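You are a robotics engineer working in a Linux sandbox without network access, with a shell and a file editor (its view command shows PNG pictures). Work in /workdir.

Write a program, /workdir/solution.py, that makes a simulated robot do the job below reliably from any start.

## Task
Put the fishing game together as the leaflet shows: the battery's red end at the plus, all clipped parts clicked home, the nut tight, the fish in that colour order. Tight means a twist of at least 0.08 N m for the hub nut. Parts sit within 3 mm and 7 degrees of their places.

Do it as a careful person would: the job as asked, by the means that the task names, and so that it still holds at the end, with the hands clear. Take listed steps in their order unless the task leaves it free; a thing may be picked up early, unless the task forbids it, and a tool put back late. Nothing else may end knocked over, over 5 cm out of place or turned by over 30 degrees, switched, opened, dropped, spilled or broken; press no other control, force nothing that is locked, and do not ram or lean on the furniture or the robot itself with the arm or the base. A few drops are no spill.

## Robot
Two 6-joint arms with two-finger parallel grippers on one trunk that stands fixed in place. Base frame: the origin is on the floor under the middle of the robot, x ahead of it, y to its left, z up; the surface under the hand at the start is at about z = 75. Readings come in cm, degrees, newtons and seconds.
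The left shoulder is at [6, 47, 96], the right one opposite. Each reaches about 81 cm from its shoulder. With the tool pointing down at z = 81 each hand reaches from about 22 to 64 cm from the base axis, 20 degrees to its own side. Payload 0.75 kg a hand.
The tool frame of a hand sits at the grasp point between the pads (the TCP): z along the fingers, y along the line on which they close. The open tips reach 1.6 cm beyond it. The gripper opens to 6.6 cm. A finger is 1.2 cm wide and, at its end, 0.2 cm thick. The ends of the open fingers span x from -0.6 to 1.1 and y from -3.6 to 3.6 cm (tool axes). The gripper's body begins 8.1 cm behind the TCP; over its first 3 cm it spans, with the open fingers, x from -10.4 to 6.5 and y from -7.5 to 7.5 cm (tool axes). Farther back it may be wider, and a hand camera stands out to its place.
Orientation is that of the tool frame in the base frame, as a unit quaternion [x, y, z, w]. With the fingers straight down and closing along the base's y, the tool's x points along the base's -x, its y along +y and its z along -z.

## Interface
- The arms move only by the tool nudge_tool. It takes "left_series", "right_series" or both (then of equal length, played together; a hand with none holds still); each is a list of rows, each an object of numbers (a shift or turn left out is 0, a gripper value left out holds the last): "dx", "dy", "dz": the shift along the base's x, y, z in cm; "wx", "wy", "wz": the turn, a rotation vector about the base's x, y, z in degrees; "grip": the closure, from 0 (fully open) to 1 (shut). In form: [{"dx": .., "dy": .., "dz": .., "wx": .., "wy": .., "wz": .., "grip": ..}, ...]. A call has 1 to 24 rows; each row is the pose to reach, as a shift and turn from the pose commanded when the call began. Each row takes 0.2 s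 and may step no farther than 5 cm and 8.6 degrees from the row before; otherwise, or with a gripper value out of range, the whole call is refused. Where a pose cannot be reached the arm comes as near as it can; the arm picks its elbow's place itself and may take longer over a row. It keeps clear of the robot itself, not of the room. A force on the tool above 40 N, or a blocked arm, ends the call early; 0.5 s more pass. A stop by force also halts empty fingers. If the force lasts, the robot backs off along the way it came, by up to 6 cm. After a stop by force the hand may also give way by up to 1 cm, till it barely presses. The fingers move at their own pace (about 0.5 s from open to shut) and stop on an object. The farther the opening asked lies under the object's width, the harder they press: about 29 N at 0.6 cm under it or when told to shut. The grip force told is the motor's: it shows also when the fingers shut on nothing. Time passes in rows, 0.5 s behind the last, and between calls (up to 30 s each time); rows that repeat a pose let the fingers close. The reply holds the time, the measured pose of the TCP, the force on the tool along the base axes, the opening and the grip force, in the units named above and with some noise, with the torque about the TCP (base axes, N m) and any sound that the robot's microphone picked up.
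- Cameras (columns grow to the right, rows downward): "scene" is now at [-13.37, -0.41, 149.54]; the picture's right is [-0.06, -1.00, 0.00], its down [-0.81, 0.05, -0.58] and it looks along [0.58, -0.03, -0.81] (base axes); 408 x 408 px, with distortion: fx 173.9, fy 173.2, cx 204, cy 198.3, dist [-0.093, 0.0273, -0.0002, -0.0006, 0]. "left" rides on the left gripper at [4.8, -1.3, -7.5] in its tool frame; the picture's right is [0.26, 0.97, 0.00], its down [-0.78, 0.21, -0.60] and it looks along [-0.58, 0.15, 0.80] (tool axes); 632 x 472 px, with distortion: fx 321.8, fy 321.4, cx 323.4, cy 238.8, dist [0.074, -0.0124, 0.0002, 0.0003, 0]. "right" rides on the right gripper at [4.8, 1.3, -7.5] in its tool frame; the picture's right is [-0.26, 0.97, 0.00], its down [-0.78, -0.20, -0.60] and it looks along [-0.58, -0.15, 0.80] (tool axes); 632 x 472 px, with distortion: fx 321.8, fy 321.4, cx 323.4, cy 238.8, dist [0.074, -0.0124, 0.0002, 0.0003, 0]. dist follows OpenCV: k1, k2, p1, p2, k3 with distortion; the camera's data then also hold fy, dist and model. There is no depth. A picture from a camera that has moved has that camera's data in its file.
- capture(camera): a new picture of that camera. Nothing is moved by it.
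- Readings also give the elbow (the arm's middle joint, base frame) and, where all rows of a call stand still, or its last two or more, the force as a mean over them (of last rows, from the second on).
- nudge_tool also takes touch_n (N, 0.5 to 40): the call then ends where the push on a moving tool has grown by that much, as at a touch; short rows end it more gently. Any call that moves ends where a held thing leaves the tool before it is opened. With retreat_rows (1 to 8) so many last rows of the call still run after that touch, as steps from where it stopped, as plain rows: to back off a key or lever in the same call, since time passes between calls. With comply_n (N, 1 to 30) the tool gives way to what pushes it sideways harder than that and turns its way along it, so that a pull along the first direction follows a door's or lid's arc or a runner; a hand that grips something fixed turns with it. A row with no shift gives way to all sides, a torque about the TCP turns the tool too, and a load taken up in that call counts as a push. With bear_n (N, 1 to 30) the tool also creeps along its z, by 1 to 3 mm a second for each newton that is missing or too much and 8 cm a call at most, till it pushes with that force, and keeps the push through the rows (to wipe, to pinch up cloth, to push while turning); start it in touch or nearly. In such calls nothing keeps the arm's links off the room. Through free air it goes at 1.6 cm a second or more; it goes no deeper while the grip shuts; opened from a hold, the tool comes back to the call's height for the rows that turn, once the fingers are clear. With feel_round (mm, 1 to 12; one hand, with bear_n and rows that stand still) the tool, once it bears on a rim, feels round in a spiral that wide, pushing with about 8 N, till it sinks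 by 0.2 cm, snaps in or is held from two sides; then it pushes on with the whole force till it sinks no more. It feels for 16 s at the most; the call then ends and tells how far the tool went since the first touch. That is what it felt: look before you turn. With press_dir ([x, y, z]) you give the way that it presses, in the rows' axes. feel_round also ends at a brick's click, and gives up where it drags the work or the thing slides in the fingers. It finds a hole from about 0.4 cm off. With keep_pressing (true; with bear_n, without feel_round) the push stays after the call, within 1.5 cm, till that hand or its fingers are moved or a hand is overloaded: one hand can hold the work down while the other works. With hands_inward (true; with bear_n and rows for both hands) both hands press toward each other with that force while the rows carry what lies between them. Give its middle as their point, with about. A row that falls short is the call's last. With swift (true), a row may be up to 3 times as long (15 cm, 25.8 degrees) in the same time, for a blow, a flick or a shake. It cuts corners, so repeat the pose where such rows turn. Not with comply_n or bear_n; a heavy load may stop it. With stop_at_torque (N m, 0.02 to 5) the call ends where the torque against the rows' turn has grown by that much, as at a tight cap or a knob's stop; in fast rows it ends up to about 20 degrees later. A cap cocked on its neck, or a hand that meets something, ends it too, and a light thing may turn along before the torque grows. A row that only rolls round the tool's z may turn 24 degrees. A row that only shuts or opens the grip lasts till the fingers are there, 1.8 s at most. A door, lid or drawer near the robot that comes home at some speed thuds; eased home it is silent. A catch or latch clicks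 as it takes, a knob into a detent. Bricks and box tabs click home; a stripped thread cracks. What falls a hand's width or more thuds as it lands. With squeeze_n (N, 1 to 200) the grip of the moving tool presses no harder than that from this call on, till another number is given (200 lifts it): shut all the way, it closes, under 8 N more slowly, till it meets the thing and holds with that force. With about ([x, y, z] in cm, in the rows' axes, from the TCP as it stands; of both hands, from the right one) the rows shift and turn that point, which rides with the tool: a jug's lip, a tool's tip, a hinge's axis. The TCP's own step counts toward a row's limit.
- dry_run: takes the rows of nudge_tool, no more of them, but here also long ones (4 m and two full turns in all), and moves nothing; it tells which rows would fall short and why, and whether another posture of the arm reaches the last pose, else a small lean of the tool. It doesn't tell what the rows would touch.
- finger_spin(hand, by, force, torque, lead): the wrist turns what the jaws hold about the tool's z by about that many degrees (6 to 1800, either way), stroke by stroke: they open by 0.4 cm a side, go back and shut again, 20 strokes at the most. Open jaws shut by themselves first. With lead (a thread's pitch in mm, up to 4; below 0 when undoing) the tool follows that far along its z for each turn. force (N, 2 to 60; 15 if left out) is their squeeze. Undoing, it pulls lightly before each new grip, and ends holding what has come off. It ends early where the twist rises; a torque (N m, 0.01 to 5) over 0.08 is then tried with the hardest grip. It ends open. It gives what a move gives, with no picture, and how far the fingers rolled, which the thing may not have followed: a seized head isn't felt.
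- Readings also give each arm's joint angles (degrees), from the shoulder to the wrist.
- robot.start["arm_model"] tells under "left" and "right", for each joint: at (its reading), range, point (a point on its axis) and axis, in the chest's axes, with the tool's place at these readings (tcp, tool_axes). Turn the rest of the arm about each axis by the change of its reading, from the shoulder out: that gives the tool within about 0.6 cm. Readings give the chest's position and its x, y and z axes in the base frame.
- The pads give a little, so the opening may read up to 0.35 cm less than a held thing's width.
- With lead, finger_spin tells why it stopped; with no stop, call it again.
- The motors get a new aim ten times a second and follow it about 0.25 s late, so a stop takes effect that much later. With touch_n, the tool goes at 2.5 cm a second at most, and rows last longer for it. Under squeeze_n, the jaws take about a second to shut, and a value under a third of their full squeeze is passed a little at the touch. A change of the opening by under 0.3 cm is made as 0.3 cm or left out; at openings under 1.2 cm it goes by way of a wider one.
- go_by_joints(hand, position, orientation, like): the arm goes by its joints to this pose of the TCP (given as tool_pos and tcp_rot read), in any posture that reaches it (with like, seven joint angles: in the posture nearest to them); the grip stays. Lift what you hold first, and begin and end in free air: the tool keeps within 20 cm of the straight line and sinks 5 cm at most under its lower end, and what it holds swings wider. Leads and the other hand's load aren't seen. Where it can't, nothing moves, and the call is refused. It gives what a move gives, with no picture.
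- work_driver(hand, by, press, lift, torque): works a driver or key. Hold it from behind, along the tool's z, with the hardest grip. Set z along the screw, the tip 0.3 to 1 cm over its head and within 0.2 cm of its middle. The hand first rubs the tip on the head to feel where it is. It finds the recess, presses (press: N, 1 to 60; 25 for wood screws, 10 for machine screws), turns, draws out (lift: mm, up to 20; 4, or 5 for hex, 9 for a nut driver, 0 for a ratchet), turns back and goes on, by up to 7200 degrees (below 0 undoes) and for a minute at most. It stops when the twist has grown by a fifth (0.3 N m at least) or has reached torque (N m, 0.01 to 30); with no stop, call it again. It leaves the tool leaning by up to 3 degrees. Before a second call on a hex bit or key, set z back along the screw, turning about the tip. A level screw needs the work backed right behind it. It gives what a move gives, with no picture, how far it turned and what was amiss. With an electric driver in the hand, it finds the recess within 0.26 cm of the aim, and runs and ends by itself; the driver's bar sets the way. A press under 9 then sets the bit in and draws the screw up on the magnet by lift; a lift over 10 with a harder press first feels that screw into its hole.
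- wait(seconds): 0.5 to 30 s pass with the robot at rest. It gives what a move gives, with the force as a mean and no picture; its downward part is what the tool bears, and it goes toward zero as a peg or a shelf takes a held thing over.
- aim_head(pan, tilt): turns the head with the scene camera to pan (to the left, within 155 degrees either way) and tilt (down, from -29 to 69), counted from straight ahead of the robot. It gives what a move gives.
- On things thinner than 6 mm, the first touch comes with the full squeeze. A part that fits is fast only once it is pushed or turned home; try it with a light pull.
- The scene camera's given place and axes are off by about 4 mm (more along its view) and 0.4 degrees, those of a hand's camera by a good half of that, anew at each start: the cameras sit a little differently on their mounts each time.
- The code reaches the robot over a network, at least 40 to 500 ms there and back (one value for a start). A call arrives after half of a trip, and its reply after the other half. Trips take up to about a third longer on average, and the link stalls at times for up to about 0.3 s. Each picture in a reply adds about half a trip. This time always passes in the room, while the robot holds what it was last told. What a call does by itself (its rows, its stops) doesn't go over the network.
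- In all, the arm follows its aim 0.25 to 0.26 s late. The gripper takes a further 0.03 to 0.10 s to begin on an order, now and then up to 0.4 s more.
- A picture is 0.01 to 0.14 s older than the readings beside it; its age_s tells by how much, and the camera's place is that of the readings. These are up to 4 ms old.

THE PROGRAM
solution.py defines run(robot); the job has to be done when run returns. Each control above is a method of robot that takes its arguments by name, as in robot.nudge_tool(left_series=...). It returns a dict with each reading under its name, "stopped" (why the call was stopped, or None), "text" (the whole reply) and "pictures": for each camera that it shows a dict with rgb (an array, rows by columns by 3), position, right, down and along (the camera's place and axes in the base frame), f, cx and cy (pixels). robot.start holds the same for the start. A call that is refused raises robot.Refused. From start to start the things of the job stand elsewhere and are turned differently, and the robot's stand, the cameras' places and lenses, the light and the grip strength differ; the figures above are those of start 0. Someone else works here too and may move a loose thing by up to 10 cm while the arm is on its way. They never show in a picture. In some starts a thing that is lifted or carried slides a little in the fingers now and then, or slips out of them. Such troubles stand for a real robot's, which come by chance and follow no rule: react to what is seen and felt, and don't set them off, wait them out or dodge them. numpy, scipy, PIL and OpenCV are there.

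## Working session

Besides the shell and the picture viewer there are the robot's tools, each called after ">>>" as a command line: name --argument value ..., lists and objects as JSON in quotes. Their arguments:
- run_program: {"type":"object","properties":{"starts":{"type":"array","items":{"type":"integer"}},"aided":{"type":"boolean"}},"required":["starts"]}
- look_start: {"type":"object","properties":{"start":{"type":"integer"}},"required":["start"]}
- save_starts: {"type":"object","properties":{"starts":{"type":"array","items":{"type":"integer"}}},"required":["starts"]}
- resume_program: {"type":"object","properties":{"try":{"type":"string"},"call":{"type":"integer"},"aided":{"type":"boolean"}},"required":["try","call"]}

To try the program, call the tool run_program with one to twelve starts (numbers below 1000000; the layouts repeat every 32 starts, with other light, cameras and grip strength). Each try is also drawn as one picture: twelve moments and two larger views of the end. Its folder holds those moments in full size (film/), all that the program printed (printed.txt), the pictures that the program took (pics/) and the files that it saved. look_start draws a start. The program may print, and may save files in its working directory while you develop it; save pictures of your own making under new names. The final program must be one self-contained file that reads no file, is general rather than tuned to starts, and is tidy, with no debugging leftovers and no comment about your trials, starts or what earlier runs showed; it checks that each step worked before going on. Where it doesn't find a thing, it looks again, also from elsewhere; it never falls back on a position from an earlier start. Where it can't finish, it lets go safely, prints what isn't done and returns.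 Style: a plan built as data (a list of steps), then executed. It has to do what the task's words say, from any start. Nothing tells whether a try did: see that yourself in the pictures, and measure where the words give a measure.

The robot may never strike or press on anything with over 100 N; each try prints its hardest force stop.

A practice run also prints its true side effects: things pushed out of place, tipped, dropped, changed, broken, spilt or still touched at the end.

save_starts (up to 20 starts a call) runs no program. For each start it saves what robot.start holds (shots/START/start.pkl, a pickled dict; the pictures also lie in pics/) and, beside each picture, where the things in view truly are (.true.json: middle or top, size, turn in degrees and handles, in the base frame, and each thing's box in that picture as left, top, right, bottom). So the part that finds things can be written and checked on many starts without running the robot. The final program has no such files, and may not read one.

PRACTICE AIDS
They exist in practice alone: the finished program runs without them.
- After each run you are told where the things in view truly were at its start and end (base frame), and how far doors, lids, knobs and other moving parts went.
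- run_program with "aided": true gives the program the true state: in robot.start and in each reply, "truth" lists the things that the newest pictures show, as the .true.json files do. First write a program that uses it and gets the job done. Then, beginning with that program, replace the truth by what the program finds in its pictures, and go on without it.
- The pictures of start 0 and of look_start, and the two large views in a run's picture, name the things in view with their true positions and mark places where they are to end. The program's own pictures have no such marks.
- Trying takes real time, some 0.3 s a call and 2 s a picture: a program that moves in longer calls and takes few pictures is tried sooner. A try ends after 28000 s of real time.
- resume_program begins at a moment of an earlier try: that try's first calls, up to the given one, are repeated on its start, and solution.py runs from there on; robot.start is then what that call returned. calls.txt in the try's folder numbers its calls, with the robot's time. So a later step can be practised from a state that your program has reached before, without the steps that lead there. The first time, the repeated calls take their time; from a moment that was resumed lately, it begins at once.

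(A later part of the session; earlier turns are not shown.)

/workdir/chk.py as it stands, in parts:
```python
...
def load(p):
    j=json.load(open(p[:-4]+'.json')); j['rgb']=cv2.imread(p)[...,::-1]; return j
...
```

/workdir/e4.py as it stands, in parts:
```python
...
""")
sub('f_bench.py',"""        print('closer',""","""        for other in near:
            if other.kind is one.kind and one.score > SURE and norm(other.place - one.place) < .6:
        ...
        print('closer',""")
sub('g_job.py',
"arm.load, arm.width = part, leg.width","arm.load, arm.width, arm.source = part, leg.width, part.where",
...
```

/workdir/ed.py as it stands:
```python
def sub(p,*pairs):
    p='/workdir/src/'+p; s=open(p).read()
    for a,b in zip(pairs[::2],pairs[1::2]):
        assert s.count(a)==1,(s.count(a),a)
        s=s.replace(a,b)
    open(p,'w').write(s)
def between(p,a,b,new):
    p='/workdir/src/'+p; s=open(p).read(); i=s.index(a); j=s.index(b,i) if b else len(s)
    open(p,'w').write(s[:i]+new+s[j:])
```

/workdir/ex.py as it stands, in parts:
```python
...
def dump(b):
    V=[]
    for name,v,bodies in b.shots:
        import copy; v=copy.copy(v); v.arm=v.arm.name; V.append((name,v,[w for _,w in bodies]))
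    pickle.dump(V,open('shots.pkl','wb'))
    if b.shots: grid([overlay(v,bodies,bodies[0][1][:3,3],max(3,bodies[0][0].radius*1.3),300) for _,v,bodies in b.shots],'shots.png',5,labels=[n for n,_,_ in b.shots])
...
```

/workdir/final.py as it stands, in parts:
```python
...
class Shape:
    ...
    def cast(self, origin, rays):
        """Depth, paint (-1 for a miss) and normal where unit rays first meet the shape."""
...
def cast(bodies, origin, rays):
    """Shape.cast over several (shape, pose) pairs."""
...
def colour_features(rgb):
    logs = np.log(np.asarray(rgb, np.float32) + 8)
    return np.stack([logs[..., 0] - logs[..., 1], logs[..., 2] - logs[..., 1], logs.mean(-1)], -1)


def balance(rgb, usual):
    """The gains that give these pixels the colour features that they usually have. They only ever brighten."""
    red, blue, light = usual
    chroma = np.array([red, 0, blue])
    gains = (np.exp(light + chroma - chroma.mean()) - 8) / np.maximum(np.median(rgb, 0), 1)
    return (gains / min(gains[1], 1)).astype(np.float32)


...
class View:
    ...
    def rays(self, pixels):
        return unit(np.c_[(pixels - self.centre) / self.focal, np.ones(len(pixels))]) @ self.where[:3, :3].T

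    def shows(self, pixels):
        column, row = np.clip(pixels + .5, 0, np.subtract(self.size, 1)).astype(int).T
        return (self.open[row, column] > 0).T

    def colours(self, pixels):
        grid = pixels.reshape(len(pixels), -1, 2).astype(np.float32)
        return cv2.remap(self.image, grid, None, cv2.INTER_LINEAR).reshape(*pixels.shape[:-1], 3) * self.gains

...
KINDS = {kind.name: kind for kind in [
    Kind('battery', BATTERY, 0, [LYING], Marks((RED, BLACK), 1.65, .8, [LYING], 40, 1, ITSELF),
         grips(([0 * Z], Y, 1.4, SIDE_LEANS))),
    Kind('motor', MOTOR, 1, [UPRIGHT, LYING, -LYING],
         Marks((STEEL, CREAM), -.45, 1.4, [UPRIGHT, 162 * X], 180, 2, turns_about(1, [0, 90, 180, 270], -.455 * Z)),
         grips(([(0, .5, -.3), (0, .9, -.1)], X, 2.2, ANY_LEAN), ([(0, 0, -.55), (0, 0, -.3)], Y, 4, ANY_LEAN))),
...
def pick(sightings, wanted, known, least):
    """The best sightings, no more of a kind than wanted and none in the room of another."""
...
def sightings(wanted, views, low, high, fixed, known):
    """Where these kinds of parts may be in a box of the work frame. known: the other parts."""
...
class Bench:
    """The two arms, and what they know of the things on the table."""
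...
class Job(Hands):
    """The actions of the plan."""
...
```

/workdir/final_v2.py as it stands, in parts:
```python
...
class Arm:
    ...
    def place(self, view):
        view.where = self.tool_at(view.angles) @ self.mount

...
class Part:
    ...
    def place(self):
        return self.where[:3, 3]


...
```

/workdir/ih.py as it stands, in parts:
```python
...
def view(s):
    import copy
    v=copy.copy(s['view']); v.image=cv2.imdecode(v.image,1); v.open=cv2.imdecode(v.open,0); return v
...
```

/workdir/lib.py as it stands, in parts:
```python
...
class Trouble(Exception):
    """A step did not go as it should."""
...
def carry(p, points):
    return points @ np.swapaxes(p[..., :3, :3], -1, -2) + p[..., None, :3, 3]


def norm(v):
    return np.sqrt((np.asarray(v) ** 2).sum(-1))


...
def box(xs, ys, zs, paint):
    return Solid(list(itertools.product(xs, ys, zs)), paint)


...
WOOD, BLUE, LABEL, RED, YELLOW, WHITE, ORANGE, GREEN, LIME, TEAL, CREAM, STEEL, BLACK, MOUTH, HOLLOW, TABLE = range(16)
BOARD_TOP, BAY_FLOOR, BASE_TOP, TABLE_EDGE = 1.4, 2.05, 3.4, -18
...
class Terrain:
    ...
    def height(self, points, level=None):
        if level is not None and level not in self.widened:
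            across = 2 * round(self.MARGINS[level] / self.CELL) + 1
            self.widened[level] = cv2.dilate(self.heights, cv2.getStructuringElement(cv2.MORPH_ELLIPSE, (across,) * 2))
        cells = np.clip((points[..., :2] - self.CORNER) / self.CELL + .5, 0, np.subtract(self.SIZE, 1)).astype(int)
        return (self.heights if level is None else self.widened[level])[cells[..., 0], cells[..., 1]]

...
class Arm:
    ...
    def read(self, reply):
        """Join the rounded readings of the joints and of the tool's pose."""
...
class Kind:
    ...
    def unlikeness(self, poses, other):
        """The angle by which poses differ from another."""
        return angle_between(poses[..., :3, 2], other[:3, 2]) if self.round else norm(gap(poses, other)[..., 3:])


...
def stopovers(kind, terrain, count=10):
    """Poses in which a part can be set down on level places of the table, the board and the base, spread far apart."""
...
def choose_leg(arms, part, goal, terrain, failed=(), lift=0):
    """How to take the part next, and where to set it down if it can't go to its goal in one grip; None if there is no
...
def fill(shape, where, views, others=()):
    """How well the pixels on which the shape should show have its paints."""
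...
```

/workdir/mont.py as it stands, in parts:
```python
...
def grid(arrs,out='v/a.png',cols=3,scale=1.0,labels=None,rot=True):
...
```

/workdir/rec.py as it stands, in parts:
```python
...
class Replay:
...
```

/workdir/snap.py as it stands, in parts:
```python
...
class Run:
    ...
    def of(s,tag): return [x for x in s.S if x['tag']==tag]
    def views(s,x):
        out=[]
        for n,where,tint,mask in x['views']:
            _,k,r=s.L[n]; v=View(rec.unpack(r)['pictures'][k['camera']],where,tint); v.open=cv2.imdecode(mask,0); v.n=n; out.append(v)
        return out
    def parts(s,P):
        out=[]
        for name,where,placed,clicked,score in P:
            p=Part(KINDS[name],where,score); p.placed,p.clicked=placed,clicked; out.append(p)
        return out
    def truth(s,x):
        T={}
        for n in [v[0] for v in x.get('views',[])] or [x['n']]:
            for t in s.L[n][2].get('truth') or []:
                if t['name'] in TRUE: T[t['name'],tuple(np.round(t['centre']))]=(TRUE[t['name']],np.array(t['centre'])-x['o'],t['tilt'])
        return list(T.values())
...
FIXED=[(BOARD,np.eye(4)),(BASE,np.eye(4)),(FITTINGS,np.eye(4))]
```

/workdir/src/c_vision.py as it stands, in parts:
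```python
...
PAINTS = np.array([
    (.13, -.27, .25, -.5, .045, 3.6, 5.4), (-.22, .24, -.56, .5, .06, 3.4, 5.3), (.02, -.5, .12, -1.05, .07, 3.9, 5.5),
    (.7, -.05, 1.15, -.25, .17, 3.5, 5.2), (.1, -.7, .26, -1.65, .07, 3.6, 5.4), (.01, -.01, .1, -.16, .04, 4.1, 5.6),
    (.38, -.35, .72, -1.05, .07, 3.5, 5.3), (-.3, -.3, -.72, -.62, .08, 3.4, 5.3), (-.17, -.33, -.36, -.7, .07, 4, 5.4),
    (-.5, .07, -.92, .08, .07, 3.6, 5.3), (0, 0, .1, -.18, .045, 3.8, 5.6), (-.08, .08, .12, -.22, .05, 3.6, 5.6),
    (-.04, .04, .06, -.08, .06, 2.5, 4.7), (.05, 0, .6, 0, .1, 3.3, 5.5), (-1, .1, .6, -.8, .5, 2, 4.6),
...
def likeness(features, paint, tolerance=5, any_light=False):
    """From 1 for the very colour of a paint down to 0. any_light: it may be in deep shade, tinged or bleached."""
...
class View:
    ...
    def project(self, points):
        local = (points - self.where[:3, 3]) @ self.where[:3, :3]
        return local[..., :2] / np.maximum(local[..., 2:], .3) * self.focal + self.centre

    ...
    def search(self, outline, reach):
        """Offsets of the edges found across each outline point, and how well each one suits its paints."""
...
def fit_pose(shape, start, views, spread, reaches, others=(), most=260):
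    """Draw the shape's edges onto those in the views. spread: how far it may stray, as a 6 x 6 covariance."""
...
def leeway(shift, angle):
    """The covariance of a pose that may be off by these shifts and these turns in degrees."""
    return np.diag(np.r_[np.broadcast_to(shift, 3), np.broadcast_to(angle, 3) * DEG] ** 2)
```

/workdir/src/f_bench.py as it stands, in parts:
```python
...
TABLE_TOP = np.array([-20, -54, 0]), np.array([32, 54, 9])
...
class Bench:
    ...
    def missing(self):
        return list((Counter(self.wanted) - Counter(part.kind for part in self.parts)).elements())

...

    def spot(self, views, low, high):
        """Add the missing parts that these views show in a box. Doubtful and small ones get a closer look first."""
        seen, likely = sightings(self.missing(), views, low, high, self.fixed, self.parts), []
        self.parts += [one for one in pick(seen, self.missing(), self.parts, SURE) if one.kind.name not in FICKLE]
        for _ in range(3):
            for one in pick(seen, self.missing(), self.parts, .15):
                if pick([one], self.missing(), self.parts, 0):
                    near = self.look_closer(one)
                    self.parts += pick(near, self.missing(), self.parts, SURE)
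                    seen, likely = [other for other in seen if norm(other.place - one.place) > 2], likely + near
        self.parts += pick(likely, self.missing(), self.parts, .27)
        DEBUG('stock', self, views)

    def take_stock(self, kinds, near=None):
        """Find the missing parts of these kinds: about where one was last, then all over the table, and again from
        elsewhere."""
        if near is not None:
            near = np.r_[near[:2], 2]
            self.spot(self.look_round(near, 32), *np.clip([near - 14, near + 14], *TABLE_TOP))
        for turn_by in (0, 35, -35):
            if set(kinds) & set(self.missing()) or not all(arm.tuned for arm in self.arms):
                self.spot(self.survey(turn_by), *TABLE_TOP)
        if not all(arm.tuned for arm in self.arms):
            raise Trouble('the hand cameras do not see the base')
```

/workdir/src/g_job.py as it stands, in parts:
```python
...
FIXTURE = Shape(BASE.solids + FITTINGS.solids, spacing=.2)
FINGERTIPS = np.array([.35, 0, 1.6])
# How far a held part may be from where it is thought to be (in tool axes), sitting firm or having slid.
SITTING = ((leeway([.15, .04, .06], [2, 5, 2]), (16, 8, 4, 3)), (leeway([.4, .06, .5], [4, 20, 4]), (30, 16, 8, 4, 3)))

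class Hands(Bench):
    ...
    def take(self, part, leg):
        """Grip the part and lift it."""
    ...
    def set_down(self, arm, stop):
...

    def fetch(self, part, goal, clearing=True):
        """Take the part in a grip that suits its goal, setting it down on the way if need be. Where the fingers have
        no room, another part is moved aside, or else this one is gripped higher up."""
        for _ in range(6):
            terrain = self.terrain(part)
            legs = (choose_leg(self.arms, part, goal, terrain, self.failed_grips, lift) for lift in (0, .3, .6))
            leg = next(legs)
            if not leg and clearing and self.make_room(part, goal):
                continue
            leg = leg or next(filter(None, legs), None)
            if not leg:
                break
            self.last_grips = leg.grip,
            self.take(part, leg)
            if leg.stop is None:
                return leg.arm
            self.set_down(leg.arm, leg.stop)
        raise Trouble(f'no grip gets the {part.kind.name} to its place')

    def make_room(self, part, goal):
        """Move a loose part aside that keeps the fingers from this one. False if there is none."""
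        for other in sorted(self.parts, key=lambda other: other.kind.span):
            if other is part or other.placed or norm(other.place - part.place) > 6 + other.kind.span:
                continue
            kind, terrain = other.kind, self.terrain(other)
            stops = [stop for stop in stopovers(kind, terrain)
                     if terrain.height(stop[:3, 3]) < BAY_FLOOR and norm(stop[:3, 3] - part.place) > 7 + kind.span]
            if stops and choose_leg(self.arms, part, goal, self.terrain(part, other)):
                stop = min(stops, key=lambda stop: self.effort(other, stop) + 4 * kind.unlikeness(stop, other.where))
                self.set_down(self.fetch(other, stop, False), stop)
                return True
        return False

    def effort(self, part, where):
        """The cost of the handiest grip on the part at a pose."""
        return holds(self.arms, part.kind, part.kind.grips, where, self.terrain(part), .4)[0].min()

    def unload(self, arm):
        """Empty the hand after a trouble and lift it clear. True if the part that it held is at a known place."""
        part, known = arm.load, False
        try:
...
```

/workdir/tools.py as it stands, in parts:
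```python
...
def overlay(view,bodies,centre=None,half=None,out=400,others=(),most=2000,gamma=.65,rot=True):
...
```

```bash
cd /workdir; cat > t63.py <<'E'
"""gains from recorded surveys + spotting, v2 against v3"""
import sys,glob,numpy as np,time,rec
import final,final_v2
np.set_printoptions(precision=2,suppress=True,linewidth=200)
def survey(mod,run,cast=(0,0,0),noise=0):
    R=rec.Replay(run); un=rec.unpack; rng=np.random.default_rng(0)
    def unpack(r):
        r=un(r)
        for c,p in (r.get('pictures') or {}).items():
            if c!='scene' and any(cast): p['rgb']=np.clip(p['rgb']*np.exp(cast)+rng.normal(size=p['rgb'].shape)*noise+.5,0,255).astype(np.uint8)
        return r
    rec.unpack=unpack
    try:
        W=[mod.KINDS[s.part] for s in mod.PLAN if s.action is not mod.Job.tighten]
        b=mod.Bench(R,W); V=b.survey(0)
    finally: rec.unpack=un
    F=mod.pick(mod.sightings(W,V,*mod.TABLE_TOP,b.fixed,[]),W,[],.15) if V else []
    return b,V,F
if __name__=='__main__':
  for run in sys.argv[1:]:
    for mod in (final_v2,final):
        b,V,F=survey(mod,run); sc=np.sort([f.score for f in F])
        print(run,mod.__name__,[len(a.sightings) for a in b.arms],len(F),'sure',(sc>.45).sum(),'mean',sc.mean().round(3),sc[:5],[getattr(a,'gains',None) for a in b.arms],flush=True)
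E
export OPENBLAS_NUM_THREADS=1
(timeout 560 python3 t63.py 048_start1090 048_start164 048_start1091 048_start1082 048_start1146 048_start1093 > v/o1.txt 2>&1 &) ; timeout 560 python3 t63.py 048_start1112 048_start1031 048_start1064 048_start1072 048_start1141 048_start1115 > v/o2.txt 2>&1; sleep 10; cat v/o1.txt v/o2.txt
```

```text
048_start1090 final_v2 [12, 14] 17 sure 11 mean 0.484 [0.36 0.41 0.43 0.43 0.44] [None, None]
048_start1090 final [12, 14] 17 sure 10 mean 0.462 [0.29 0.36 0.4  0.43 0.43] [array([1.81, 1.87, 1.88], dtype=float32), array([1.13, 1.  , 0.95], dtype=float32)]
048_start164 final_v2 [12, 14] 17 sure 16 mean 0.549 [0.4  0.48 0.51 0.51 0.51] [None, None]
048_start164 final [12, 14] 17 sure 16 mean 0.512 [0.43 0.45 0.46 0.46 0.46] [array([1.13, 1.  , 0.97], dtype=float32), array([1.15, 1.  , 0.9 ], dtype=float32)]
048_start1091 final_v2 [12, 14] 17 sure 15 mean 0.526 [0.39 0.43 0.45 0.47 0.5 ] [None, None]
048_start1091 final [12, 14] 17 sure 15 mean 0.503 [0.41 0.43 0.45 0.45 0.47] [array([1.2 , 1.  , 0.95], dtype=float32), array([1.06, 1.  , 1.01], dtype=float32)]
048_start1082 final_v2 [12, 14] 17 sure 12 mean 0.477 [0.35 0.35 0.43 0.43 0.44] [None, None]
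048_start1082 final [12, 14] 17 sure 12 mean 0.485 [0.33 0.36 0.39 0.43 0.44] [array([1.  , 1.  , 0.96], dtype=float32), array([1.11, 1.  , 0.91], dtype=float32)]
048_start1146 final_v2 [13, 14] 17 sure 13 mean 0.476 [0.35 0.37 0.39 0.42 0.47] [None, None]
048_start1146 final [13, 14] 17 sure 13 mean 0.463 [0.33 0.33 0.34 0.39 0.47] [array([0.97, 1.  , 1.02], dtype=float32), array([1.07, 1.  , 0.97], dtype=float32)]
048_start1093 final_v2 [12, 14] 17 sure 16 mean 0.565 [0.41 0.47 0.49 0.51 0.53] [None, None]
048_start1093 final [12, 14] 17 sure 16 mean 0.556 [0.39 0.45 0.48 0.5  0.51] [array([1.  , 1.  , 1.07], dtype=float32), array([1.08, 1.  , 0.98], dtype=float32)]
048_start1112 final_v2 [12, 14] 17 sure 15 mean 0.494 [0.41 0.41 0.45 0.45 0.46] [None, None]
048_start1112 final [12, 14] 17 sure 11 mean 0.463 [0.33 0.33 0.35 0.41 0.43] [array([1.04, 1.  , 0.99], dtype=float32), array([1.18, 1.  , 0.93], dtype=float32)]
048_start1031 final_v2 [12, 14] 17 sure 16 mean 0.539 [0.42 0.45 0.45 0.49 0.53] [None, None]
048_start1031 final [12, 14] 17 sure 14 mean 0.516 [0.33 0.41 0.42 0.48 0.48] [array([0.97, 1.  , 1.09], dtype=float32), array([1.05, 1.  , 1.02], dtype=float32)]
048_start1064 final_v2 [12, 14] 17 sure 8 mean 0.441 [0.22 0.38 0.39 0.39 0.39] [None, None]
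048_start1064 final [12, 13] 17 sure 5 mean 0.417 [0.21 0.32 0.34 0.36 0.38] [array([0.96, 1.  , 1.09], dtype=float32), array([1.13, 1.  , 1.02], dtype=float32)]
048_start1072 final_v2 [12, 13] 17 sure 13 mean 0.509 [0.42 0.43 0.43 0.44 0.45] [None, None]
048_start1072 final [12, 13] 17 sure 11 mean 0.493 [0.38 0.4  0.41 0.42 0.42] [array([1.06, 1.  , 0.95], dtype=float32), array([1.05, 1.  , 0.92], dtype=float32)]
048_start1141 final_v2 [12, 13] 17 sure 17 mean 0.564 [0.46 0.48 0.49 0.51 0.51] [None, None]
048_start1141 final [12, 13] 17 sure 14 mean 0.524 [0.41 0.44 0.45 0.46 0.48] [array([1.06, 1.  , 1.03], dtype=float32), array([1.08, 1.  , 1.03], dtype=float32)]
048_start1115 final_v2 [12, 14] 17 sure 12 mean 0.488 [0.4  0.43 0.44 0.44 0.44] [None, None]
048_start1115 final [12, 14] 17 sure 7 mean 0.446 [0.18 0.36 0.39 0.41 0.42] [array([1.03, 1.  , 1.04], dtype=float32), array([1.12, 1.  , 0.97], dtype=float32)]
```

```bash
cd /workdir; cat > t64.py <<'E'
from t63 import *
import final as F
for run in sys.argv[1:]:
    R=rec.Replay(run); W=[]; b=final_v2.Bench(R,W); V=b.survey(0)
    pixels = np.stack(np.meshgrid(np.arange(10., 630, 20), np.arange(10., 470, 20)), -1).reshape(-1, 2)
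    for a in b.arms:
        ws=[view.colours(pixels)[view.shows(pixels) & (paint == 0)] for view in V if view.arm is a for _, paint, _ in [final_v2.cast(b.fixed, view.where[:3, 3], view.rays(pixels))]]
        w=np.concatenate(ws); g=F.balance(w,F.WOOD_COLOUR)
        print(run,a.name,'tint',a.tint[:2],'gains',g,'med rgb',np.median(w,0),'feat after',np.median(F.colour_features(w*g),0),'light per view',np.array([np.median(F.colour_features(x)[:,2]) for x in ws if len(x)>10]))
E
OPENBLAS_NUM_THREADS=1 python3 t64.py 048_start1141 048_start1115 048_start1090
```

```text
048_start1141 right tint [-0.03 -0.01] gains [1.06 1.   1.03] med rgb [121.5 108.   73. ] feat after [ 0.19 -0.31  4.69] light per view [4.62 4.7  4.71 4.79 4.75 4.53 4.74 4.58 4.71 4.51 4.7  4.75 4.72 3.99 4.51]
048_start1141 left tint [-0.   -0.03] gains [1.08 1.   1.03] med rgb [150. 136.  92.] feat after [ 0.24 -0.34  4.92] light per view [4.91 4.84 4.7  4.82 4.97 4.73 4.88 4.94 4.86 4.92 4.84 4.82 4.88 5.15 4.7 ]
048_start1115 right tint [-0.   -0.04] gains [1.03 1.   1.04] med rgb [191. 164. 110.] feat after [ 0.18 -0.33  5.08] light per view [4.95 5.21 5.19 5.28 5.12 4.96 5.09 4.97 5.28 4.99 4.93 4.99 4.97 5.1  4.96]
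048_start1115 left tint [-0.05  0.01] gains [1.12 1.   0.97] med rgb [207. 194. 139.] feat after [ 0.22 -0.34  5.26] light per view [5.15 5.17 5.12 5.18 5.23 5.17 5.22 5.31 5.28 5.22 5.17 5.26 5.22 5.31 5.15]
048_start1090 right tint [0.02 0.02] gains [1.81 1.87 1.88] med rgb [64. 52. 36.] feat after [ 0.17 -0.33  4.59] light per view [4.14 3.97 4.14 4.23 4.19 3.85 4.2  3.96 4.18 3.97 4.08 3.98 4.01 3.26 3.99]
048_start1090 left tint [-0.03  0.03] gains [1.13 1.   0.95] med rgb [145. 137. 100.] feat after [ 0.25 -0.34  4.93] light per view [4.97 4.9  4.84 4.88 5.   4.84 4.77 4.92 4.96 4.9  4.87 5.01 4.82 4.93 4.87]
```

```bash
cd /workdir; python3 - <<'E'
from ed import *
between('c_vision.py','def balance(','def likeness(','''def balance(rgb, usual):
    """The gains that give these pixels the colour features that they usually have, but do not darken them."""
    red, blue, light = np.array([usual, np.median(colour_features(rgb), 0)]).T
    logs = np.c_[red, 0 * red, blue] + (light - (red + blue) / 3)[:, None]
    wanted, seen = np.maximum(np.exp(logs) - 8, 1).astype(np.float32)
    return wanted / seen / min(wanted[1] / seen[1], 1)


''')
E
python3 build.py; sed -i 's/for mod in (final_v2,final):/for mod in (final,):/' t63.py
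export OPENBLAS_NUM_THREADS=1
(timeout 560 python3 t63.py 048_start1090 048_start164 048_start1091 048_start1082 048_start1146 048_start1093 > v/o1.txt 2>&1 &) ; timeout 560 python3 t63.py 048_start1112 048_start1031 048_start1064 048_start1072 048_start1141 048_start1115 > v/o2.txt 2>&1; sleep 10; cat v/o1.txt v/o2.txt
```

```text
048_start1090 final [12, 14] 17 sure 13 mean 0.486 [0.3  0.4  0.43 0.44 0.45] [array([1.83, 1.9 , 1.9 ], dtype=float32), array([1.04, 1.  , 0.95], dtype=float32)]
048_start164 final [12, 14] 17 sure 16 mean 0.55 [0.41 0.48 0.48 0.51 0.53] [array([1.1 , 1.  , 0.94], dtype=float32), array([1.05, 1.  , 0.89], dtype=float32)]
048_start1091 final [12, 14] 17 sure 14 mean 0.52 [0.38 0.44 0.45 0.47 0.49] [array([1.19, 1.  , 0.92], dtype=float32), array([0.98, 1.  , 1.01], dtype=float32)]
048_start1082 final [12, 14] 17 sure 11 mean 0.471 [0.33 0.41 0.42 0.42 0.43] [array([1.01, 1.  , 0.95], dtype=float32), array([1.07, 1.  , 0.92], dtype=float32)]
048_start1146 final [13, 14] 17 sure 14 mean 0.47 [0.33 0.36 0.39 0.45 0.46] [array([0.98, 1.  , 1.  ], dtype=float32), array([1.01, 1.  , 0.97], dtype=float32)]
048_start1093 final [12, 14] 17 sure 16 mean 0.563 [0.41 0.48 0.49 0.51 0.52] [array([1.  , 1.  , 1.03], dtype=float32), array([1.02, 1.  , 0.98], dtype=float32)]
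048_start1112 final [12, 14] 17 sure 13 mean 0.492 [0.4  0.43 0.45 0.45 0.45] [array([1.04, 1.  , 0.96], dtype=float32), array([1.07, 1.  , 0.91], dtype=float32)]
048_start1031 final [12, 14] 17 sure 14 mean 0.537 [0.41 0.45 0.45 0.51 0.52] [array([0.97, 1.  , 1.05], dtype=float32), array([0.97, 1.  , 1.03], dtype=float32)]
048_start1064 final [12, 14] 17 sure 7 mean 0.435 [0.22 0.37 0.38 0.38 0.38] [array([0.97, 1.  , 1.08], dtype=float32), array([1.04, 1.  , 1.02], dtype=float32)]
048_start1072 final [11, 13] 17 sure 11 mean 0.503 [0.42 0.42 0.43 0.43 0.45] [array([1.06, 1.  , 0.93], dtype=float32), array([1.  , 1.  , 0.93], dtype=float32)]
048_start1141 final [12, 13] 17 sure 17 mean 0.561 [0.45 0.47 0.48 0.5  0.51] [array([1.04, 1.  , 1.01], dtype=float32), array([1.  , 1.  , 1.03], dtype=float32)]
048_start1115 final [12, 14] 17 sure 11 mean 0.463 [0.19 0.4  0.4  0.43 0.43] [array([1.01, 1.  , 1.03], dtype=float32), array([1.06, 1.  , 0.97], dtype=float32)]
```

```bash
cd /workdir; python3 sm.py 048_start1090 | head -30; grep -n "closer" runs/048_start1090/log.txt | grep red | head -20; cat > t65.py <<'E'
from snap import *
import final_v2 as V2
R=Run('048_start1090'); G={'right':np.array([1.83,1.9,1.9],np.float32),'left':np.array([1.04,1,.95],np.float32)}
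for x in R.of('sight'):
    if len(x['views'])>3 or 'red fish' not in x['wanted'] or len(x['wanted'])>3: continue
    V=R.views(x)
    for v in V: v.gains=G[R.L[v.n][1]['camera']]
    S=sightings([KINDS[k] for k in x['wanted']],V,x['low'],x['high'],FIXED,R.parts(x['known']))
    print(x['n'],R.L[V[0].n][1]['camera'],((x['low']+x['high'])/2).round(1),[(p.kind.name,p.place.round(1).tolist(),round(float(p.score),2)) for p in S],flush=True)
E
OPENBLAS_NUM_THREADS=1 timeout 500 python3 t65.py
```

```text
5:closer red fish [  2.3 -30.2   3.1] 0.44 3 [('red fish', [2.3, -30.2, 3.1], 0.52), ('yellow fish', [6.7, -30.2, 3.1], 0.55)]
6:closer red fish [  6.6 -24.6   3.2] 0.43 3 [('red fish', [6.7, -24.6, 3.1], 0.49), ('red fish', [2.2, -30.1, 3.2], 0.23)]
8:closer red fish [ 16.7 -19.2   1.3] 0.36 3 [('red fish', [16.8, -19.2, 1.3], 0.26), ('red fish', [16.7, -19.2, 1.3], 0.25)]
13:closer red fish [ 16.7 -19.3   1.3] 0.37 3 [('red fish', [16.7, -19.2, 1.2], 0.25), ('red fish', [16.7, -19.2, 1.2], 0.25)]
18:closer red fish [ 16.7 -19.2   1.2] 0.32 3 [('red fish', [16.8, -19.2, 1.2], 0.23), ('red fish', [16.8, -19.2, 1.2], 0.23)]
191:closer red fish [ 16.7 -19.2   1.3] 0.36 3 [('red fish', [16.8, -19.2, 1.3], 0.24), ('red fish', [16.8, -19.2, 1.3], 0.24)]
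193:closer red fish [ 16.7 -19.2   1.3] 0.34 3 [('red fish', [16.8, -19.2, 1.2], 0.23), ('red fish', [16.8, -19.2, 1.2], 0.23)]
195:closer red fish [ 16.7 -19.3   1.3] 0.31 3 [('red fish', [16.8, -19.2, 1.2], 0.23), ('red fish', [16.8, -19.2, 1.2], 0.23)]
105 right [  6.6 -24.6   3.5] [('red fish', [6.7, -24.6, 3.1], 0.49), ('red fish', [2.2, -30.0, 3.3], 0.27), ('red fish', [10.7, -24.7, 4.3], 0.04), ('yellow fish', [6.7, -30.1, 3.2], 0.48)]
111 right [ 16.9 -33.8   2.1] [('yellow fish', [16.9, -33.7, 1.8], 0.48)]
117 right [ 17.  -19.3   1.3] [('red fish', [16.7, -19.2, 1.3], 0.25)]
186 right [ 17.  -19.3   1.3] [('red fish', [16.7, -19.2, 1.2], 0.25)]
255 right [ 17.  -19.3   1.3] [('red fish', [16.8, -19.2, 1.2], 0.23)]
913 right [ 17.  -19.3   1.3] [('red fish', [16.8, -19.2, 1.3], 0.24)]
982 right [ 17.  -19.3   1.3] [('red fish', [16.8, -19.2, 1.2], 0.24)]
1051 right [ 17.  -19.3   1.3] [('red fish', [16.8, -19.2, 1.2], 0.23)]
```

```bash
cd /workdir; cat > t66.py <<'E'
from snap import *
R=Run('048_start1090'); G={'right':np.array([1.83,1.9,1.9],np.float32),'left':np.array([1.04,1,.95],np.float32)}
ims=[]
for x in R.of('sight'):
    if x['n'] not in (117,186): continue
    V=R.views(x)
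    for v in V: v.gains=G[R.L[v.n][1]['camera']]
    S=sightings([KINDS[k] for k in x['wanted']],V,x['low'],x['high'],FIXED,R.parts(x['known']))
    p=S[0]; print(p.place,p.where[:3,2],[t for t in R.truth(x) if t[0]=='red fish' and t[1][0]>14])
    for v in V:
        f=fit_pose(p.kind.shape,p.where,[v],leeway(.01,.1),(3,),FIXED); print(round(f.score,2),round(fill(p.kind.shape,p.where,[v],FIXED),2))
        px=v.project(carry(p.where,p.kind.shape.inner)); print(np.percentile(colour_features(v.colours(px)),[10,50,90],axis=0).round(2).tolist())
        v.image=np.clip(v.image*v.gains,0,255).astype(np.uint8)
        ims+= [overlay(v,[],p.place,3.5,300),overlay(v,[p.body],p.place,3.5,300)]
        v.image=(v.image/v.gains).astype(np.uint8)
grid(ims,'v/a.png',6)
E
OPENBLAS_NUM_THREADS=1 timeout 500 python3 t66.py
```

```text
[ 16.748 -19.226   1.274] [ 0.986 -0.165  0.018] [('red fish', array([ 16.7, -19.3,   1.2]), 88)]
0.35 0.63
[[1.01, -0.28, 2.93], [1.39, -0.12, 3.31], [1.54, 0.0, 3.86]]
0.37 0.67
[[0.86, -0.33, 3.29], [1.41, -0.16, 3.64], [1.6, -0.01, 4.13]]
0.39 0.68
[[0.48, -0.39, 3.23], [1.33, -0.21, 4.07], [1.56, 0.0, 4.66]]
[ 16.74  -19.201   1.241] [ 0.987 -0.158  0.015] [('red fish', array([ 16.7, -19.3,   1.2]), 88)]
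0.38 0.61
[[1.05, -0.32, 2.89], [1.38, -0.11, 3.37], [1.6, 0.0, 3.96]]
0.33 0.68
[[0.91, -0.33, 3.28], [1.4, -0.16, 3.62], [1.62, 0.0, 4.14]]
0.38 0.69
[[0.52, -0.34, 3.26], [1.33, -0.21, 4.09], [1.55, 0.0, 4.74]]
```

View /workdir/v/a.png

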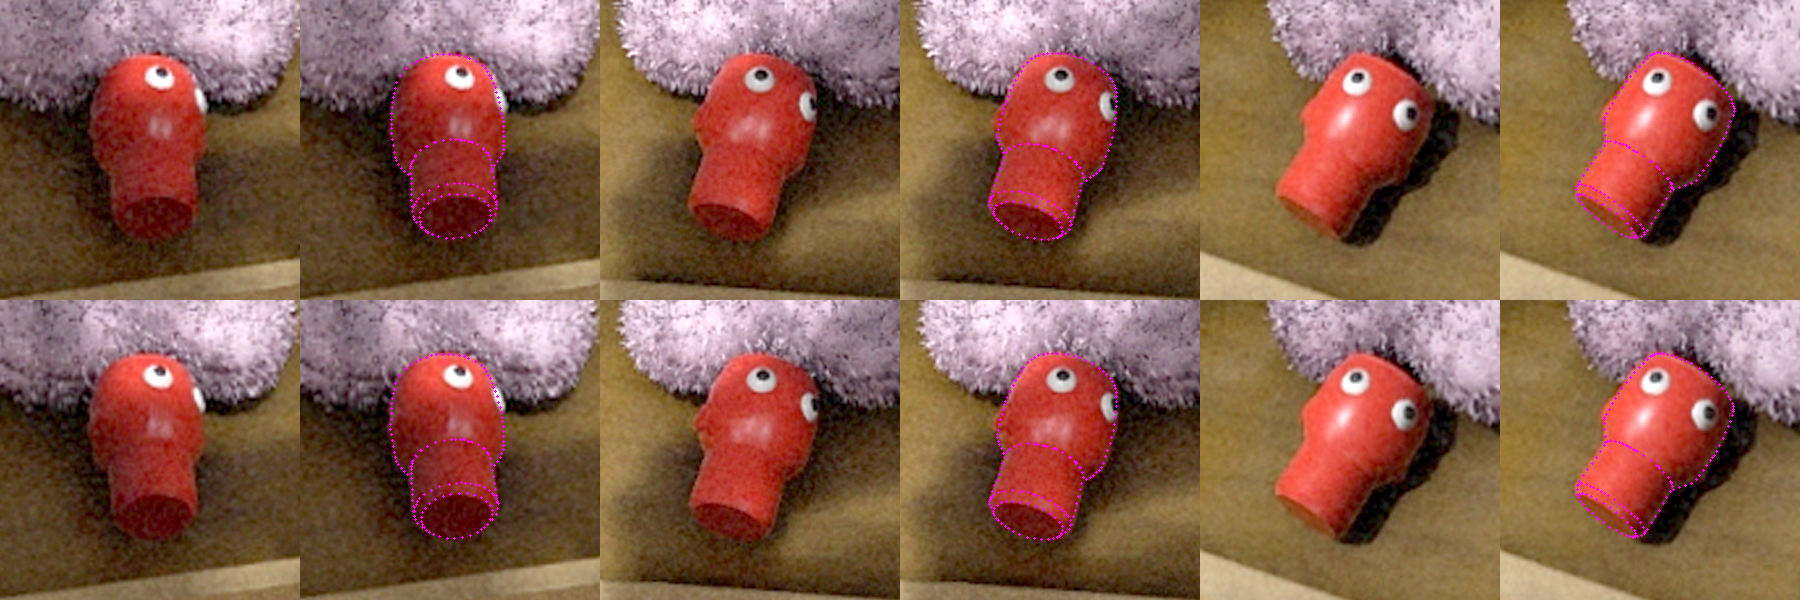

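```bash
cd /workdir; cat > t67.py <<'E'
"""colours of the paints at refits, with gains"""
from snap import *
import io
out={}
for run in sys.argv[2:]:
    lib.LOG=io.StringIO()
    b=Bench(rec.Replay(run),[]); b.survey(0); G={a.name:a.gains for a in b.arms}
    R=Run(run)
    for x in R.of('refit'):
        V=R.views(x); P=R.parts(x['parts']); p=P[x['part']]
        for v in V: v.gains=G[R.L[v.n][1]['camera']]
        others=FIXED+[o.body for o in P if o is not p and norm(o.place-p.place)<14]
        f=fit_pose(p.kind.shape,p.where,V,x['args'][0],(14,7,4,3),others)
        if f.score<.3: continue
        for v in V:
            px=v.project(carry(f.where,p.kind.shape.inner)); px=px[v.shows(px)]
            rays,eye=v.rays(px),v.where[:3,3]; d,paint,_=cast([(p.kind.shape,f.where)],eye,rays); sh=(paint>=0)&(d<cast(others,eye,rays)[0])
            for k in np.unique(paint[sh]):
                out.setdefault((run,R.L[v.n][1]['camera'],int(k)),[]).append(colour_features(v.colours(px[sh&(paint==k)])))
    out[run]=G
pickle.dump(out,open(sys.argv[1],'wb'))
E
export OPENBLAS_NUM_THREADS=1
(timeout 560 python3 t67.py v/c1.pkl 048_start1090 048_start164 048_start1091 048_start1082 048_start1146 048_start1093 > v/o1.txt 2>&1 &) ; timeout 560 python3 t67.py v/c2.pkl 048_start1112 048_start1031 048_start1064 048_start1072 048_start1141 048_start1115 > v/o2.txt 2>&1; sleep 15; cat v/o1.txt v/o2.txt
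python3 - <<'E'
import pickle,numpy as np,final as F
np.set_printoptions(precision=2,suppress=True,linewidth=200)
D={**pickle.load(open('v/c1.pkl','rb')),**pickle.load(open('v/c2.pkl','rb'))}
N='WOOD BLUE LABEL RED YELLOW WHITE ORANGE GREEN LIME TEAL CREAM STEEL BLACK MOUTH HOLLOW'.split()
for k in (3,4,5,6,7,9):
    print(N[k],F.PAINTS[k])
    for key,v in D.items():
        if isinstance(key,tuple) and key[2]==k:
            v=np.concatenate(v)
            if len(v)>(500 if k<6 else 150) and F.likeness(v,k).mean()<.8: print('  ',key[0][9:],key[1],len(v),np.percentile(v,[25,50,75],axis=0).T.tolist().__repr__()[:0],*np.percentile(v,[25,50,75],axis=0).T,F.likeness(v,k).mean().round(2))
E
```

```text
RED [ 0.7  -0.05  1.15 -0.25  0.17  3.5   5.2 ]
   1090 right 653  [1.21 1.32 1.49] [-0.27 -0.19 -0.1 ] [3.41 3.84 4.24] 0.72
YELLOW [ 0.1  -0.7   0.26 -1.65  0.07  3.6   5.4 ]
   1090 right 634  [0.14 0.17 0.2 ] [-1.59 -1.42 -1.03] [3.88 4.16 4.5 ] 0.77
   1115 left 1461  [0.06 0.08 0.17] [-1.09 -0.78 -0.53] [4.54 4.84 5.35] 0.7
WHITE [ 0.01 -0.01  0.1  -0.16  0.04  4.1   5.6 ]
ORANGE [ 0.38 -0.35  0.72 -1.05  0.07  3.5   5.3 ]
   1090 right 185  [0.51 0.57 0.71] [-0.6  -0.47 -0.38] [3.37 3.92 4.09] 0.75
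   1146 left 381  [0.52 0.58 0.63] [-1.   -0.89 -0.77] [4.43 4.61 4.87] 0.8
GREEN [-0.3  -0.3  -0.72 -0.62  0.08  3.4   5.3 ]
TEAL [-0.5   0.07 -0.92  0.08  0.07  3.6   5.3 ]
   1082 left 228  [-0.7  -0.64 -0.45] [-0.06 -0.04  0.02] [5.14 5.29 5.36] 0.67
```

```bash
cd /workdir; python3 - <<'E'
from ed import *
sub('c_vision.py','(.7, -.05, 1.15, -.25, .17, 3.5, 5.2)','(.7, -.05, 1.35, -.25, .17, 3.4, 5.2)')
sub('f_bench.py',
'''    def spot(self, views, low, high):
        """Add the missing parts that these views show in a box. Doubtful and small ones get a closer look first."""
''','''    def spot(self, views, low, high, least=.27):
        """Add the missing parts that these views show in a box. Doubtful and small ones get a closer look first,
        which has to give them the least score."""
''',
'pick(likely, self.missing(), self.parts, .27)','pick(likely, self.missing(), self.parts, least)',
'for turn_by in (0, 35, -35):','for turn_by, least in ((0, .27), (35, .23), (-35, .2)):',
'self.spot(self.survey(turn_by), *TABLE_TOP)','self.spot(self.survey(turn_by), *TABLE_TOP, least)')
between('g_job.py','    def fetch(self','    def effort(','''    def fetch(self, part, goal, clearing=True):
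        """Take the part in a grip that suits its goal, setting it down on the way if need be."""
        for _ in range(6):
            leg = self.next_leg(part, goal, clearing)
            self.last_grips = leg.grip,
            self.take(part, leg)
            if leg.stop is None:
                return leg.arm
            self.set_down(leg.arm, leg.stop)
        raise Trouble(f'the {part.kind.name} does not get to its place')

    def next_leg(self, part, goal, clearing):
        """Where the fingers have no room, other parts are moved aside, or else this one is gripped higher up."""
        for lift in (0, .3, .6):
            leg = choose_leg(self.arms, part, goal, self.terrain(part), self.failed_grips, lift)
            if not leg and clearing and self.make_room(part, goal, lift):
                leg = choose_leg(self.arms, part, goal, self.terrain(part), self.failed_grips, lift)
            if leg:
                return leg
        raise Trouble(f'no grip gets the {part.kind.name} to its place')

    def make_room(self, part, goal, lift):
        """Move as few loose parts aside as let the hand get at this one. False if that would not help."""
        def helps(others):
            return others and choose_leg(self.arms, part, goal, self.terrain(part, *others), lift=lift)

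        in_way = [other for other in self.parts if other is not part and not other.placed
                  and norm(other.place - part.place) < ELBOW_ROOM + other.kind.span]
        if not helps(in_way):
            return False
        for other in sorted(in_way, key=lambda other: -other.kind.span * norm(other.place - part.place)):
            if helps(fewer := [each for each in in_way if each is not other]):
                in_way = fewer
        for other in in_way:
            kind, terrain = other.kind, self.terrain(other)
            stops = [stop for stop in stopovers(kind, terrain) if terrain.height(stop[:3, 3]) < BAY_FLOOR
                     and norm(stop[:3, 3] - part.place) > ELBOW_ROOM + kind.span]
            if stops:
                stop = min(stops, key=lambda stop: self.effort(other, stop) + 4 * kind.unlikeness(stop, other.where))
                self.set_down(self.fetch(other, stop, False), stop)
        return True

''')
sub('g_job.py','FINGERTIPS = np.array([.35, 0, 1.6])\n','FINGERTIPS = np.array([.35, 0, 1.6])\nELBOW_ROOM = 12\n')
E
python3 build.py; grep -l "cog" runs/0[34]*_start*/log.txt | wc -l;  grep -n -B7 -A2 -E "TROUBLE.*(cog|left the|leaves|slip)" runs/04[0-9]_start*/log.txt | cut -c1-260 | head -120
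```

```text
71
runs/048_start1064/log.txt-40-===== cog 0 372.2 308.3
runs/048_start1064/log.txt-41-leg cog left cost 1.2 2.0 tilt 19 None
runs/048_start1064/log.txt-42-  refit cog 0.57 0.57 0.89 [ 0.12  0.11 -0.  ] [-5.04 36.93  0.67] 0 #34 true [-5.1, 36.8, 0.6] t0
runs/048_start1064/log.txt-43-  off part [-0.29 -0.08 -0.08] [1.3, -0.1, 2.4]
runs/048_start1064/log.txt-44-  at part [-0.11  0.03 -0.06] width 2.16
runs/048_start1064/log.txt-45-  in hand 0.45 0.45 [-0.02  0.04 -0.02  0.17 -1.74  1.6 ] base 0.61 [0.04 0.07] [-0.1  -5.59  7.3 ] #35 true [-0.1, -5.6, 7.3] t1
runs/048_start1064/log.txt-46-  STOP stopped in row 2 (left hand): the held thing left the tool; the commanded pose is now the measured one []
runs/048_start1064/log.txt:47:TROUBLE the left arm stopped in row 2 (left hand): the held thing left the tool; the commanded pose is now the measured one
runs/048_start1064/log.txt-48-closer cog [ 14.9 -16.4   2. ] 0.19 3 [('cog', [16.4, -17.5, 0.7], 0.24), ('cog', [15.4, -17.7, 0.9], 0.16)]
runs/048_start1064/log.txt-49-  stock housing [  1.59 -37.27   1.72] 14 0.47
--
runs/048_start1064/log.txt-61-  stock yellow fish [  2.21 -19.04   3.1 ] 1 0.43
runs/048_start1064/log.txt-62-  stock white fish [ 11.01 -24.62   3.06] 1 0.42
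runs/048_start1064/log.txt-63-  stock yellow fish [ 14.75 -32.63   1.62] 1 0.42
runs/048_start1064/log.txt-64-  stock yellow fish [  6.65 -30.24   3.03] 2 0.4
runs/048_start1064/log.txt-65-  stock cog [ 16.22 -17.59   0.57] 2 0.36
runs/048_start1064/log.txt-66-  missing []
runs/048_start1064/log.txt-67-===== cog 1 557.3 548.4
runs/048_start1064/log.txt:68:TROUBLE no grip gets the cog to its place
runs/048_start1064/log.txt-69-closer cog [ 16.4 -17.6   0.6] 0.42 3 [('cog', [16.3, -17.6, 0.6], 0.45), ('cog', [16.3, -17.6, 0.6], 0.47)]
runs/048_start1064/log.txt-70-  stock housing [  1.59 -37.27   1.72] 14 0.47
--
runs/048_start1064/log.txt-73-  stock yellow fish [  2.21 -19.04   3.1 ] 1 0.43
runs/048_start1064/log.txt-74-  stock white fish [ 11.01 -24.62   3.06] 1 0.42
runs/048_start1064/log.txt-75-  stock yellow fish [ 14.75 -32.63   1.62] 1 0.42
runs/048_start1064/log.txt-76-  stock yellow fish [  6.65 -30.24   3.03] 2 0.4
runs/048_start1064/log.txt-77-  stock cog [ 16.28 -17.6    0.64] 1 0.47
runs/048_start1064/log.txt-78-  missing []
runs/048_start1064/log.txt-79-===== cog 2 598.0 548.4
runs/048_start1064/log.txt:80:TROUBLE no grip gets the cog to its place
runs/048_start1064/log.txt-81-closer cog [ 16.3 -17.6   0.7] 0.39 3 [('cog', [16.3, -17.6, 0.6], 0.43), ('cog', [15.4, -18.5, 0.7], 0.16), ('cog', [16.3, -17.6, 0.6], 0.47)]
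runs/048_start1064/log.txt-82-  stock housing [  1.59 -37.27   1.72] 14 0.47
--
runs/048_start1064/log.txt-85-  stock yellow fish [  2.21 -19.04   3.1 ] 1 0.43
runs/048_start1064/log.txt-86-  stock white fish [ 11.01 -24.62   3.06] 1 0.42
runs/048_start1064/log.txt-87-  stock yellow fish [ 14.75 -32.63   1.62] 1 0.42
runs/048_start1064/log.txt-88-  stock yellow fish [  6.65 -30.24   3.03] 2 0.4
runs/048_start1064/log.txt-89-  stock cog [ 16.31 -17.61   0.59] 1 0.47
runs/048_start1064/log.txt-90-  missing []
runs/048_start1064/log.txt-91-===== cog 3 638.9 548.4
runs/048_start1064/log.txt:92:TROUBLE no grip gets the cog to its place
runs/048_start1064/log.txt-93-closer cog [ 16.2 -17.6   0.8] 0.44 3 [('cog', [16.2, -17.6, 0.6], 0.39), ('cog', [16.2, -17.6, 0.7], 0.39)]
runs/048_start1064/log.txt-94-  stock housing [  1.59 -37.27   1.72] 14 0.47
--
runs/048_start1064/log.txt-97-  stock yellow fish [  2.21 -19.04   3.1 ] 1 0.43
runs/048_start1064/log.txt-98-  stock white fish [ 11.01 -24.62   3.06] 1 0.42
runs/048_start1064/log.txt-99-  stock yellow fish [ 14.75 -32.63   1.62] 1 0.42
runs/048_start1064/log.txt-100-  stock yellow fish [  6.65 -30.24   3.03] 2 0.4
runs/048_start1064/log.txt-101-  stock cog [ 16.19 -17.56   0.65] 3 0.39
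runs/048_start1064/log.txt-102-  missing []
runs/048_start1064/log.txt-103-===== cog 4 679.5 548.4
runs/048_start1064/log.txt:104:TROUBLE no grip gets the cog to its place
runs/048_start1064/log.txt-105-closer cog [ 16.3 -17.6   0.6] 0.41 3 [('cog', [16.2, -17.6, 0.7], 0.45), ('cog', [16.2, -17.6, 0.7], 0.4)]
runs/048_start1064/log.txt-106-  stock housing [  1.59 -37.27   1.72] 14 0.47
--
runs/048_start1064/log.txt-109-  stock yellow fish [  2.21 -19.04   3.1 ] 1 0.43
runs/048_start1064/log.txt-110-  stock white fish [ 11.01 -24.62   3.06] 1 0.42
runs/048_start1064/log.txt-111-  stock yellow fish [ 14.75 -32.63   1.62] 1 0.42
runs/048_start1064/log.txt-112-  stock yellow fish [  6.65 -30.24   3.03] 2 0.4
runs/048_start1064/log.txt-113-  stock cog [ 16.2  -17.6    0.71] 2 0.45
runs/048_start1064/log.txt-114-  missing []
runs/048_start1064/log.txt-115-===== cog 5 721.7 548.4
runs/048_start1064/log.txt:116:TROUBLE no grip gets the cog to its place
runs/048_start1064/log.txt-117-closer cog [ 16.2 -17.6   0.8] 0.34 3 [('cog', [16.4, -17.5, 0.7], 0.22), ('cog', [16.1, -17.9, 0.9], 0.27), ('cog', [16.3, -17.6, 0.5], 0.38)]
runs/048_start1064/log.txt-118-  stock housing [  1.59 -37.27   1.72] 14 0.47
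--
runs/048_start1064/log.txt-121-  stock yellow fish [  2.21 -19.04   3.1 ] 1 0.43
runs/048_start1064/log.txt-122-  stock white fish [ 11.01 -24.62   3.06] 1 0.42
runs/048_start1064/log.txt-123-  stock yellow fish [ 14.75 -32.63   1.62] 1 0.42
runs/048_start1064/log.txt-124-  stock yellow fish [  6.65 -30.24   3.03] 2 0.4
runs/048_start1064/log.txt-125-  stock cog [ 16.28 -17.59   0.54] 2 0.38
runs/048_start1064/log.txt-126-  missing []
runs/048_start1064/log.txt-127-===== cog 6 761.0 548.4
runs/048_start1064/log.txt:128:TROUBLE no grip gets the cog to its place
runs/048_start1064/log.txt-129-closer cog [ 16.3 -17.6   0.4] 0.34 3 [('cog', [16.6, -17.5, 0.6], 0.27), ('cog', [16.3, -17.6, 0.0], 0.19)]
runs/048_start1064/log.txt-130-  stock housing [  1.59 -37.27   1.72] 14 0.47
--
runs/048_start1141/log.txt-35-  TAP [0. 0.] rim 0.33 (-0.01 -0.05 0.05) [-0.9, 0.7, 5.8]
runs/048_start1141/log.txt-36-  PRESS 13 [ 0.05 -0.06 -0.1 ] True [-2.0, -4.0, 15.9]
runs/048_start1141/log.txt-37-===== cog 0 358.2 232.7
runs/048_start1141/log.txt-38-leg cog left cost 1.2 2.9 tilt 19 None
runs/048_start1141/log.txt-39-  refit cog 0.58 0.58 0.88 [-0.09 -0.07 -0.01] [-14.51  31.82   2.06] 1 #22 true [-14.4, 31.9, 2.0] t0
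runs/048_start1141/log.txt-40-  at part [-0.05  0.08  0.05] width 2.05
runs/048_start1141/log.txt-41-  STOP stopped in row 16 (left hand): the held thing left the tool; the commanded pose is now the measured one []
runs/048_start1141/log.txt:42:TROUBLE the left arm stopped in row 16 (left hand): the held thing left the tool; the commanded pose is now the measured one
runs/048_start1141/log.txt-43-closer cog [ -9.2 -18.1   3.8] 0.18 3 [('cog', [-8.4, -20.1, 2.0], 0.54)]
runs/048_start1141/log.txt-44-  stock nut [-13.9   17.47   2.13] 1 0.75
```

```bash
cd /workdir; python3 - <<'E'
import glob,re
rows=[]
for f in sorted(glob.glob('runs/0[2-4]*_start*/log.txt')):
    L=open(f).read().splitlines()
    for i,l in enumerate(L):
        if l.startswith('leg cog'):
            j=i+1; w=None; out=''; ref=''; inh=''
            while j<len(L) and not L[j].startswith(('leg','=====')):
                if 'at part' in L[j]: w=L[j].strip()[8:]
                if 'refit' in L[j] and not ref: ref=L[j].split('true')[-1]
                if 'in hand' in L[j] and not inh: inh=re.search(r'\[.*?\]',L[j])[0]
                if 'TROUBLE' in L[j]: out=L[j][8:70]
                j+=1
            if w: rows.append((float(w.split()[-1]),f[5:-8],l[8:].split('cost')[0],l.split('tilt')[1][:8],w,ref,inh,out))
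for r in sorted(rows): print(*r[1:])
E
```

```text
Traceback (most recent call last):
  File "<stdin>", line 14, in <module>
ValueError: could not convert string to float: '0.11]'
```

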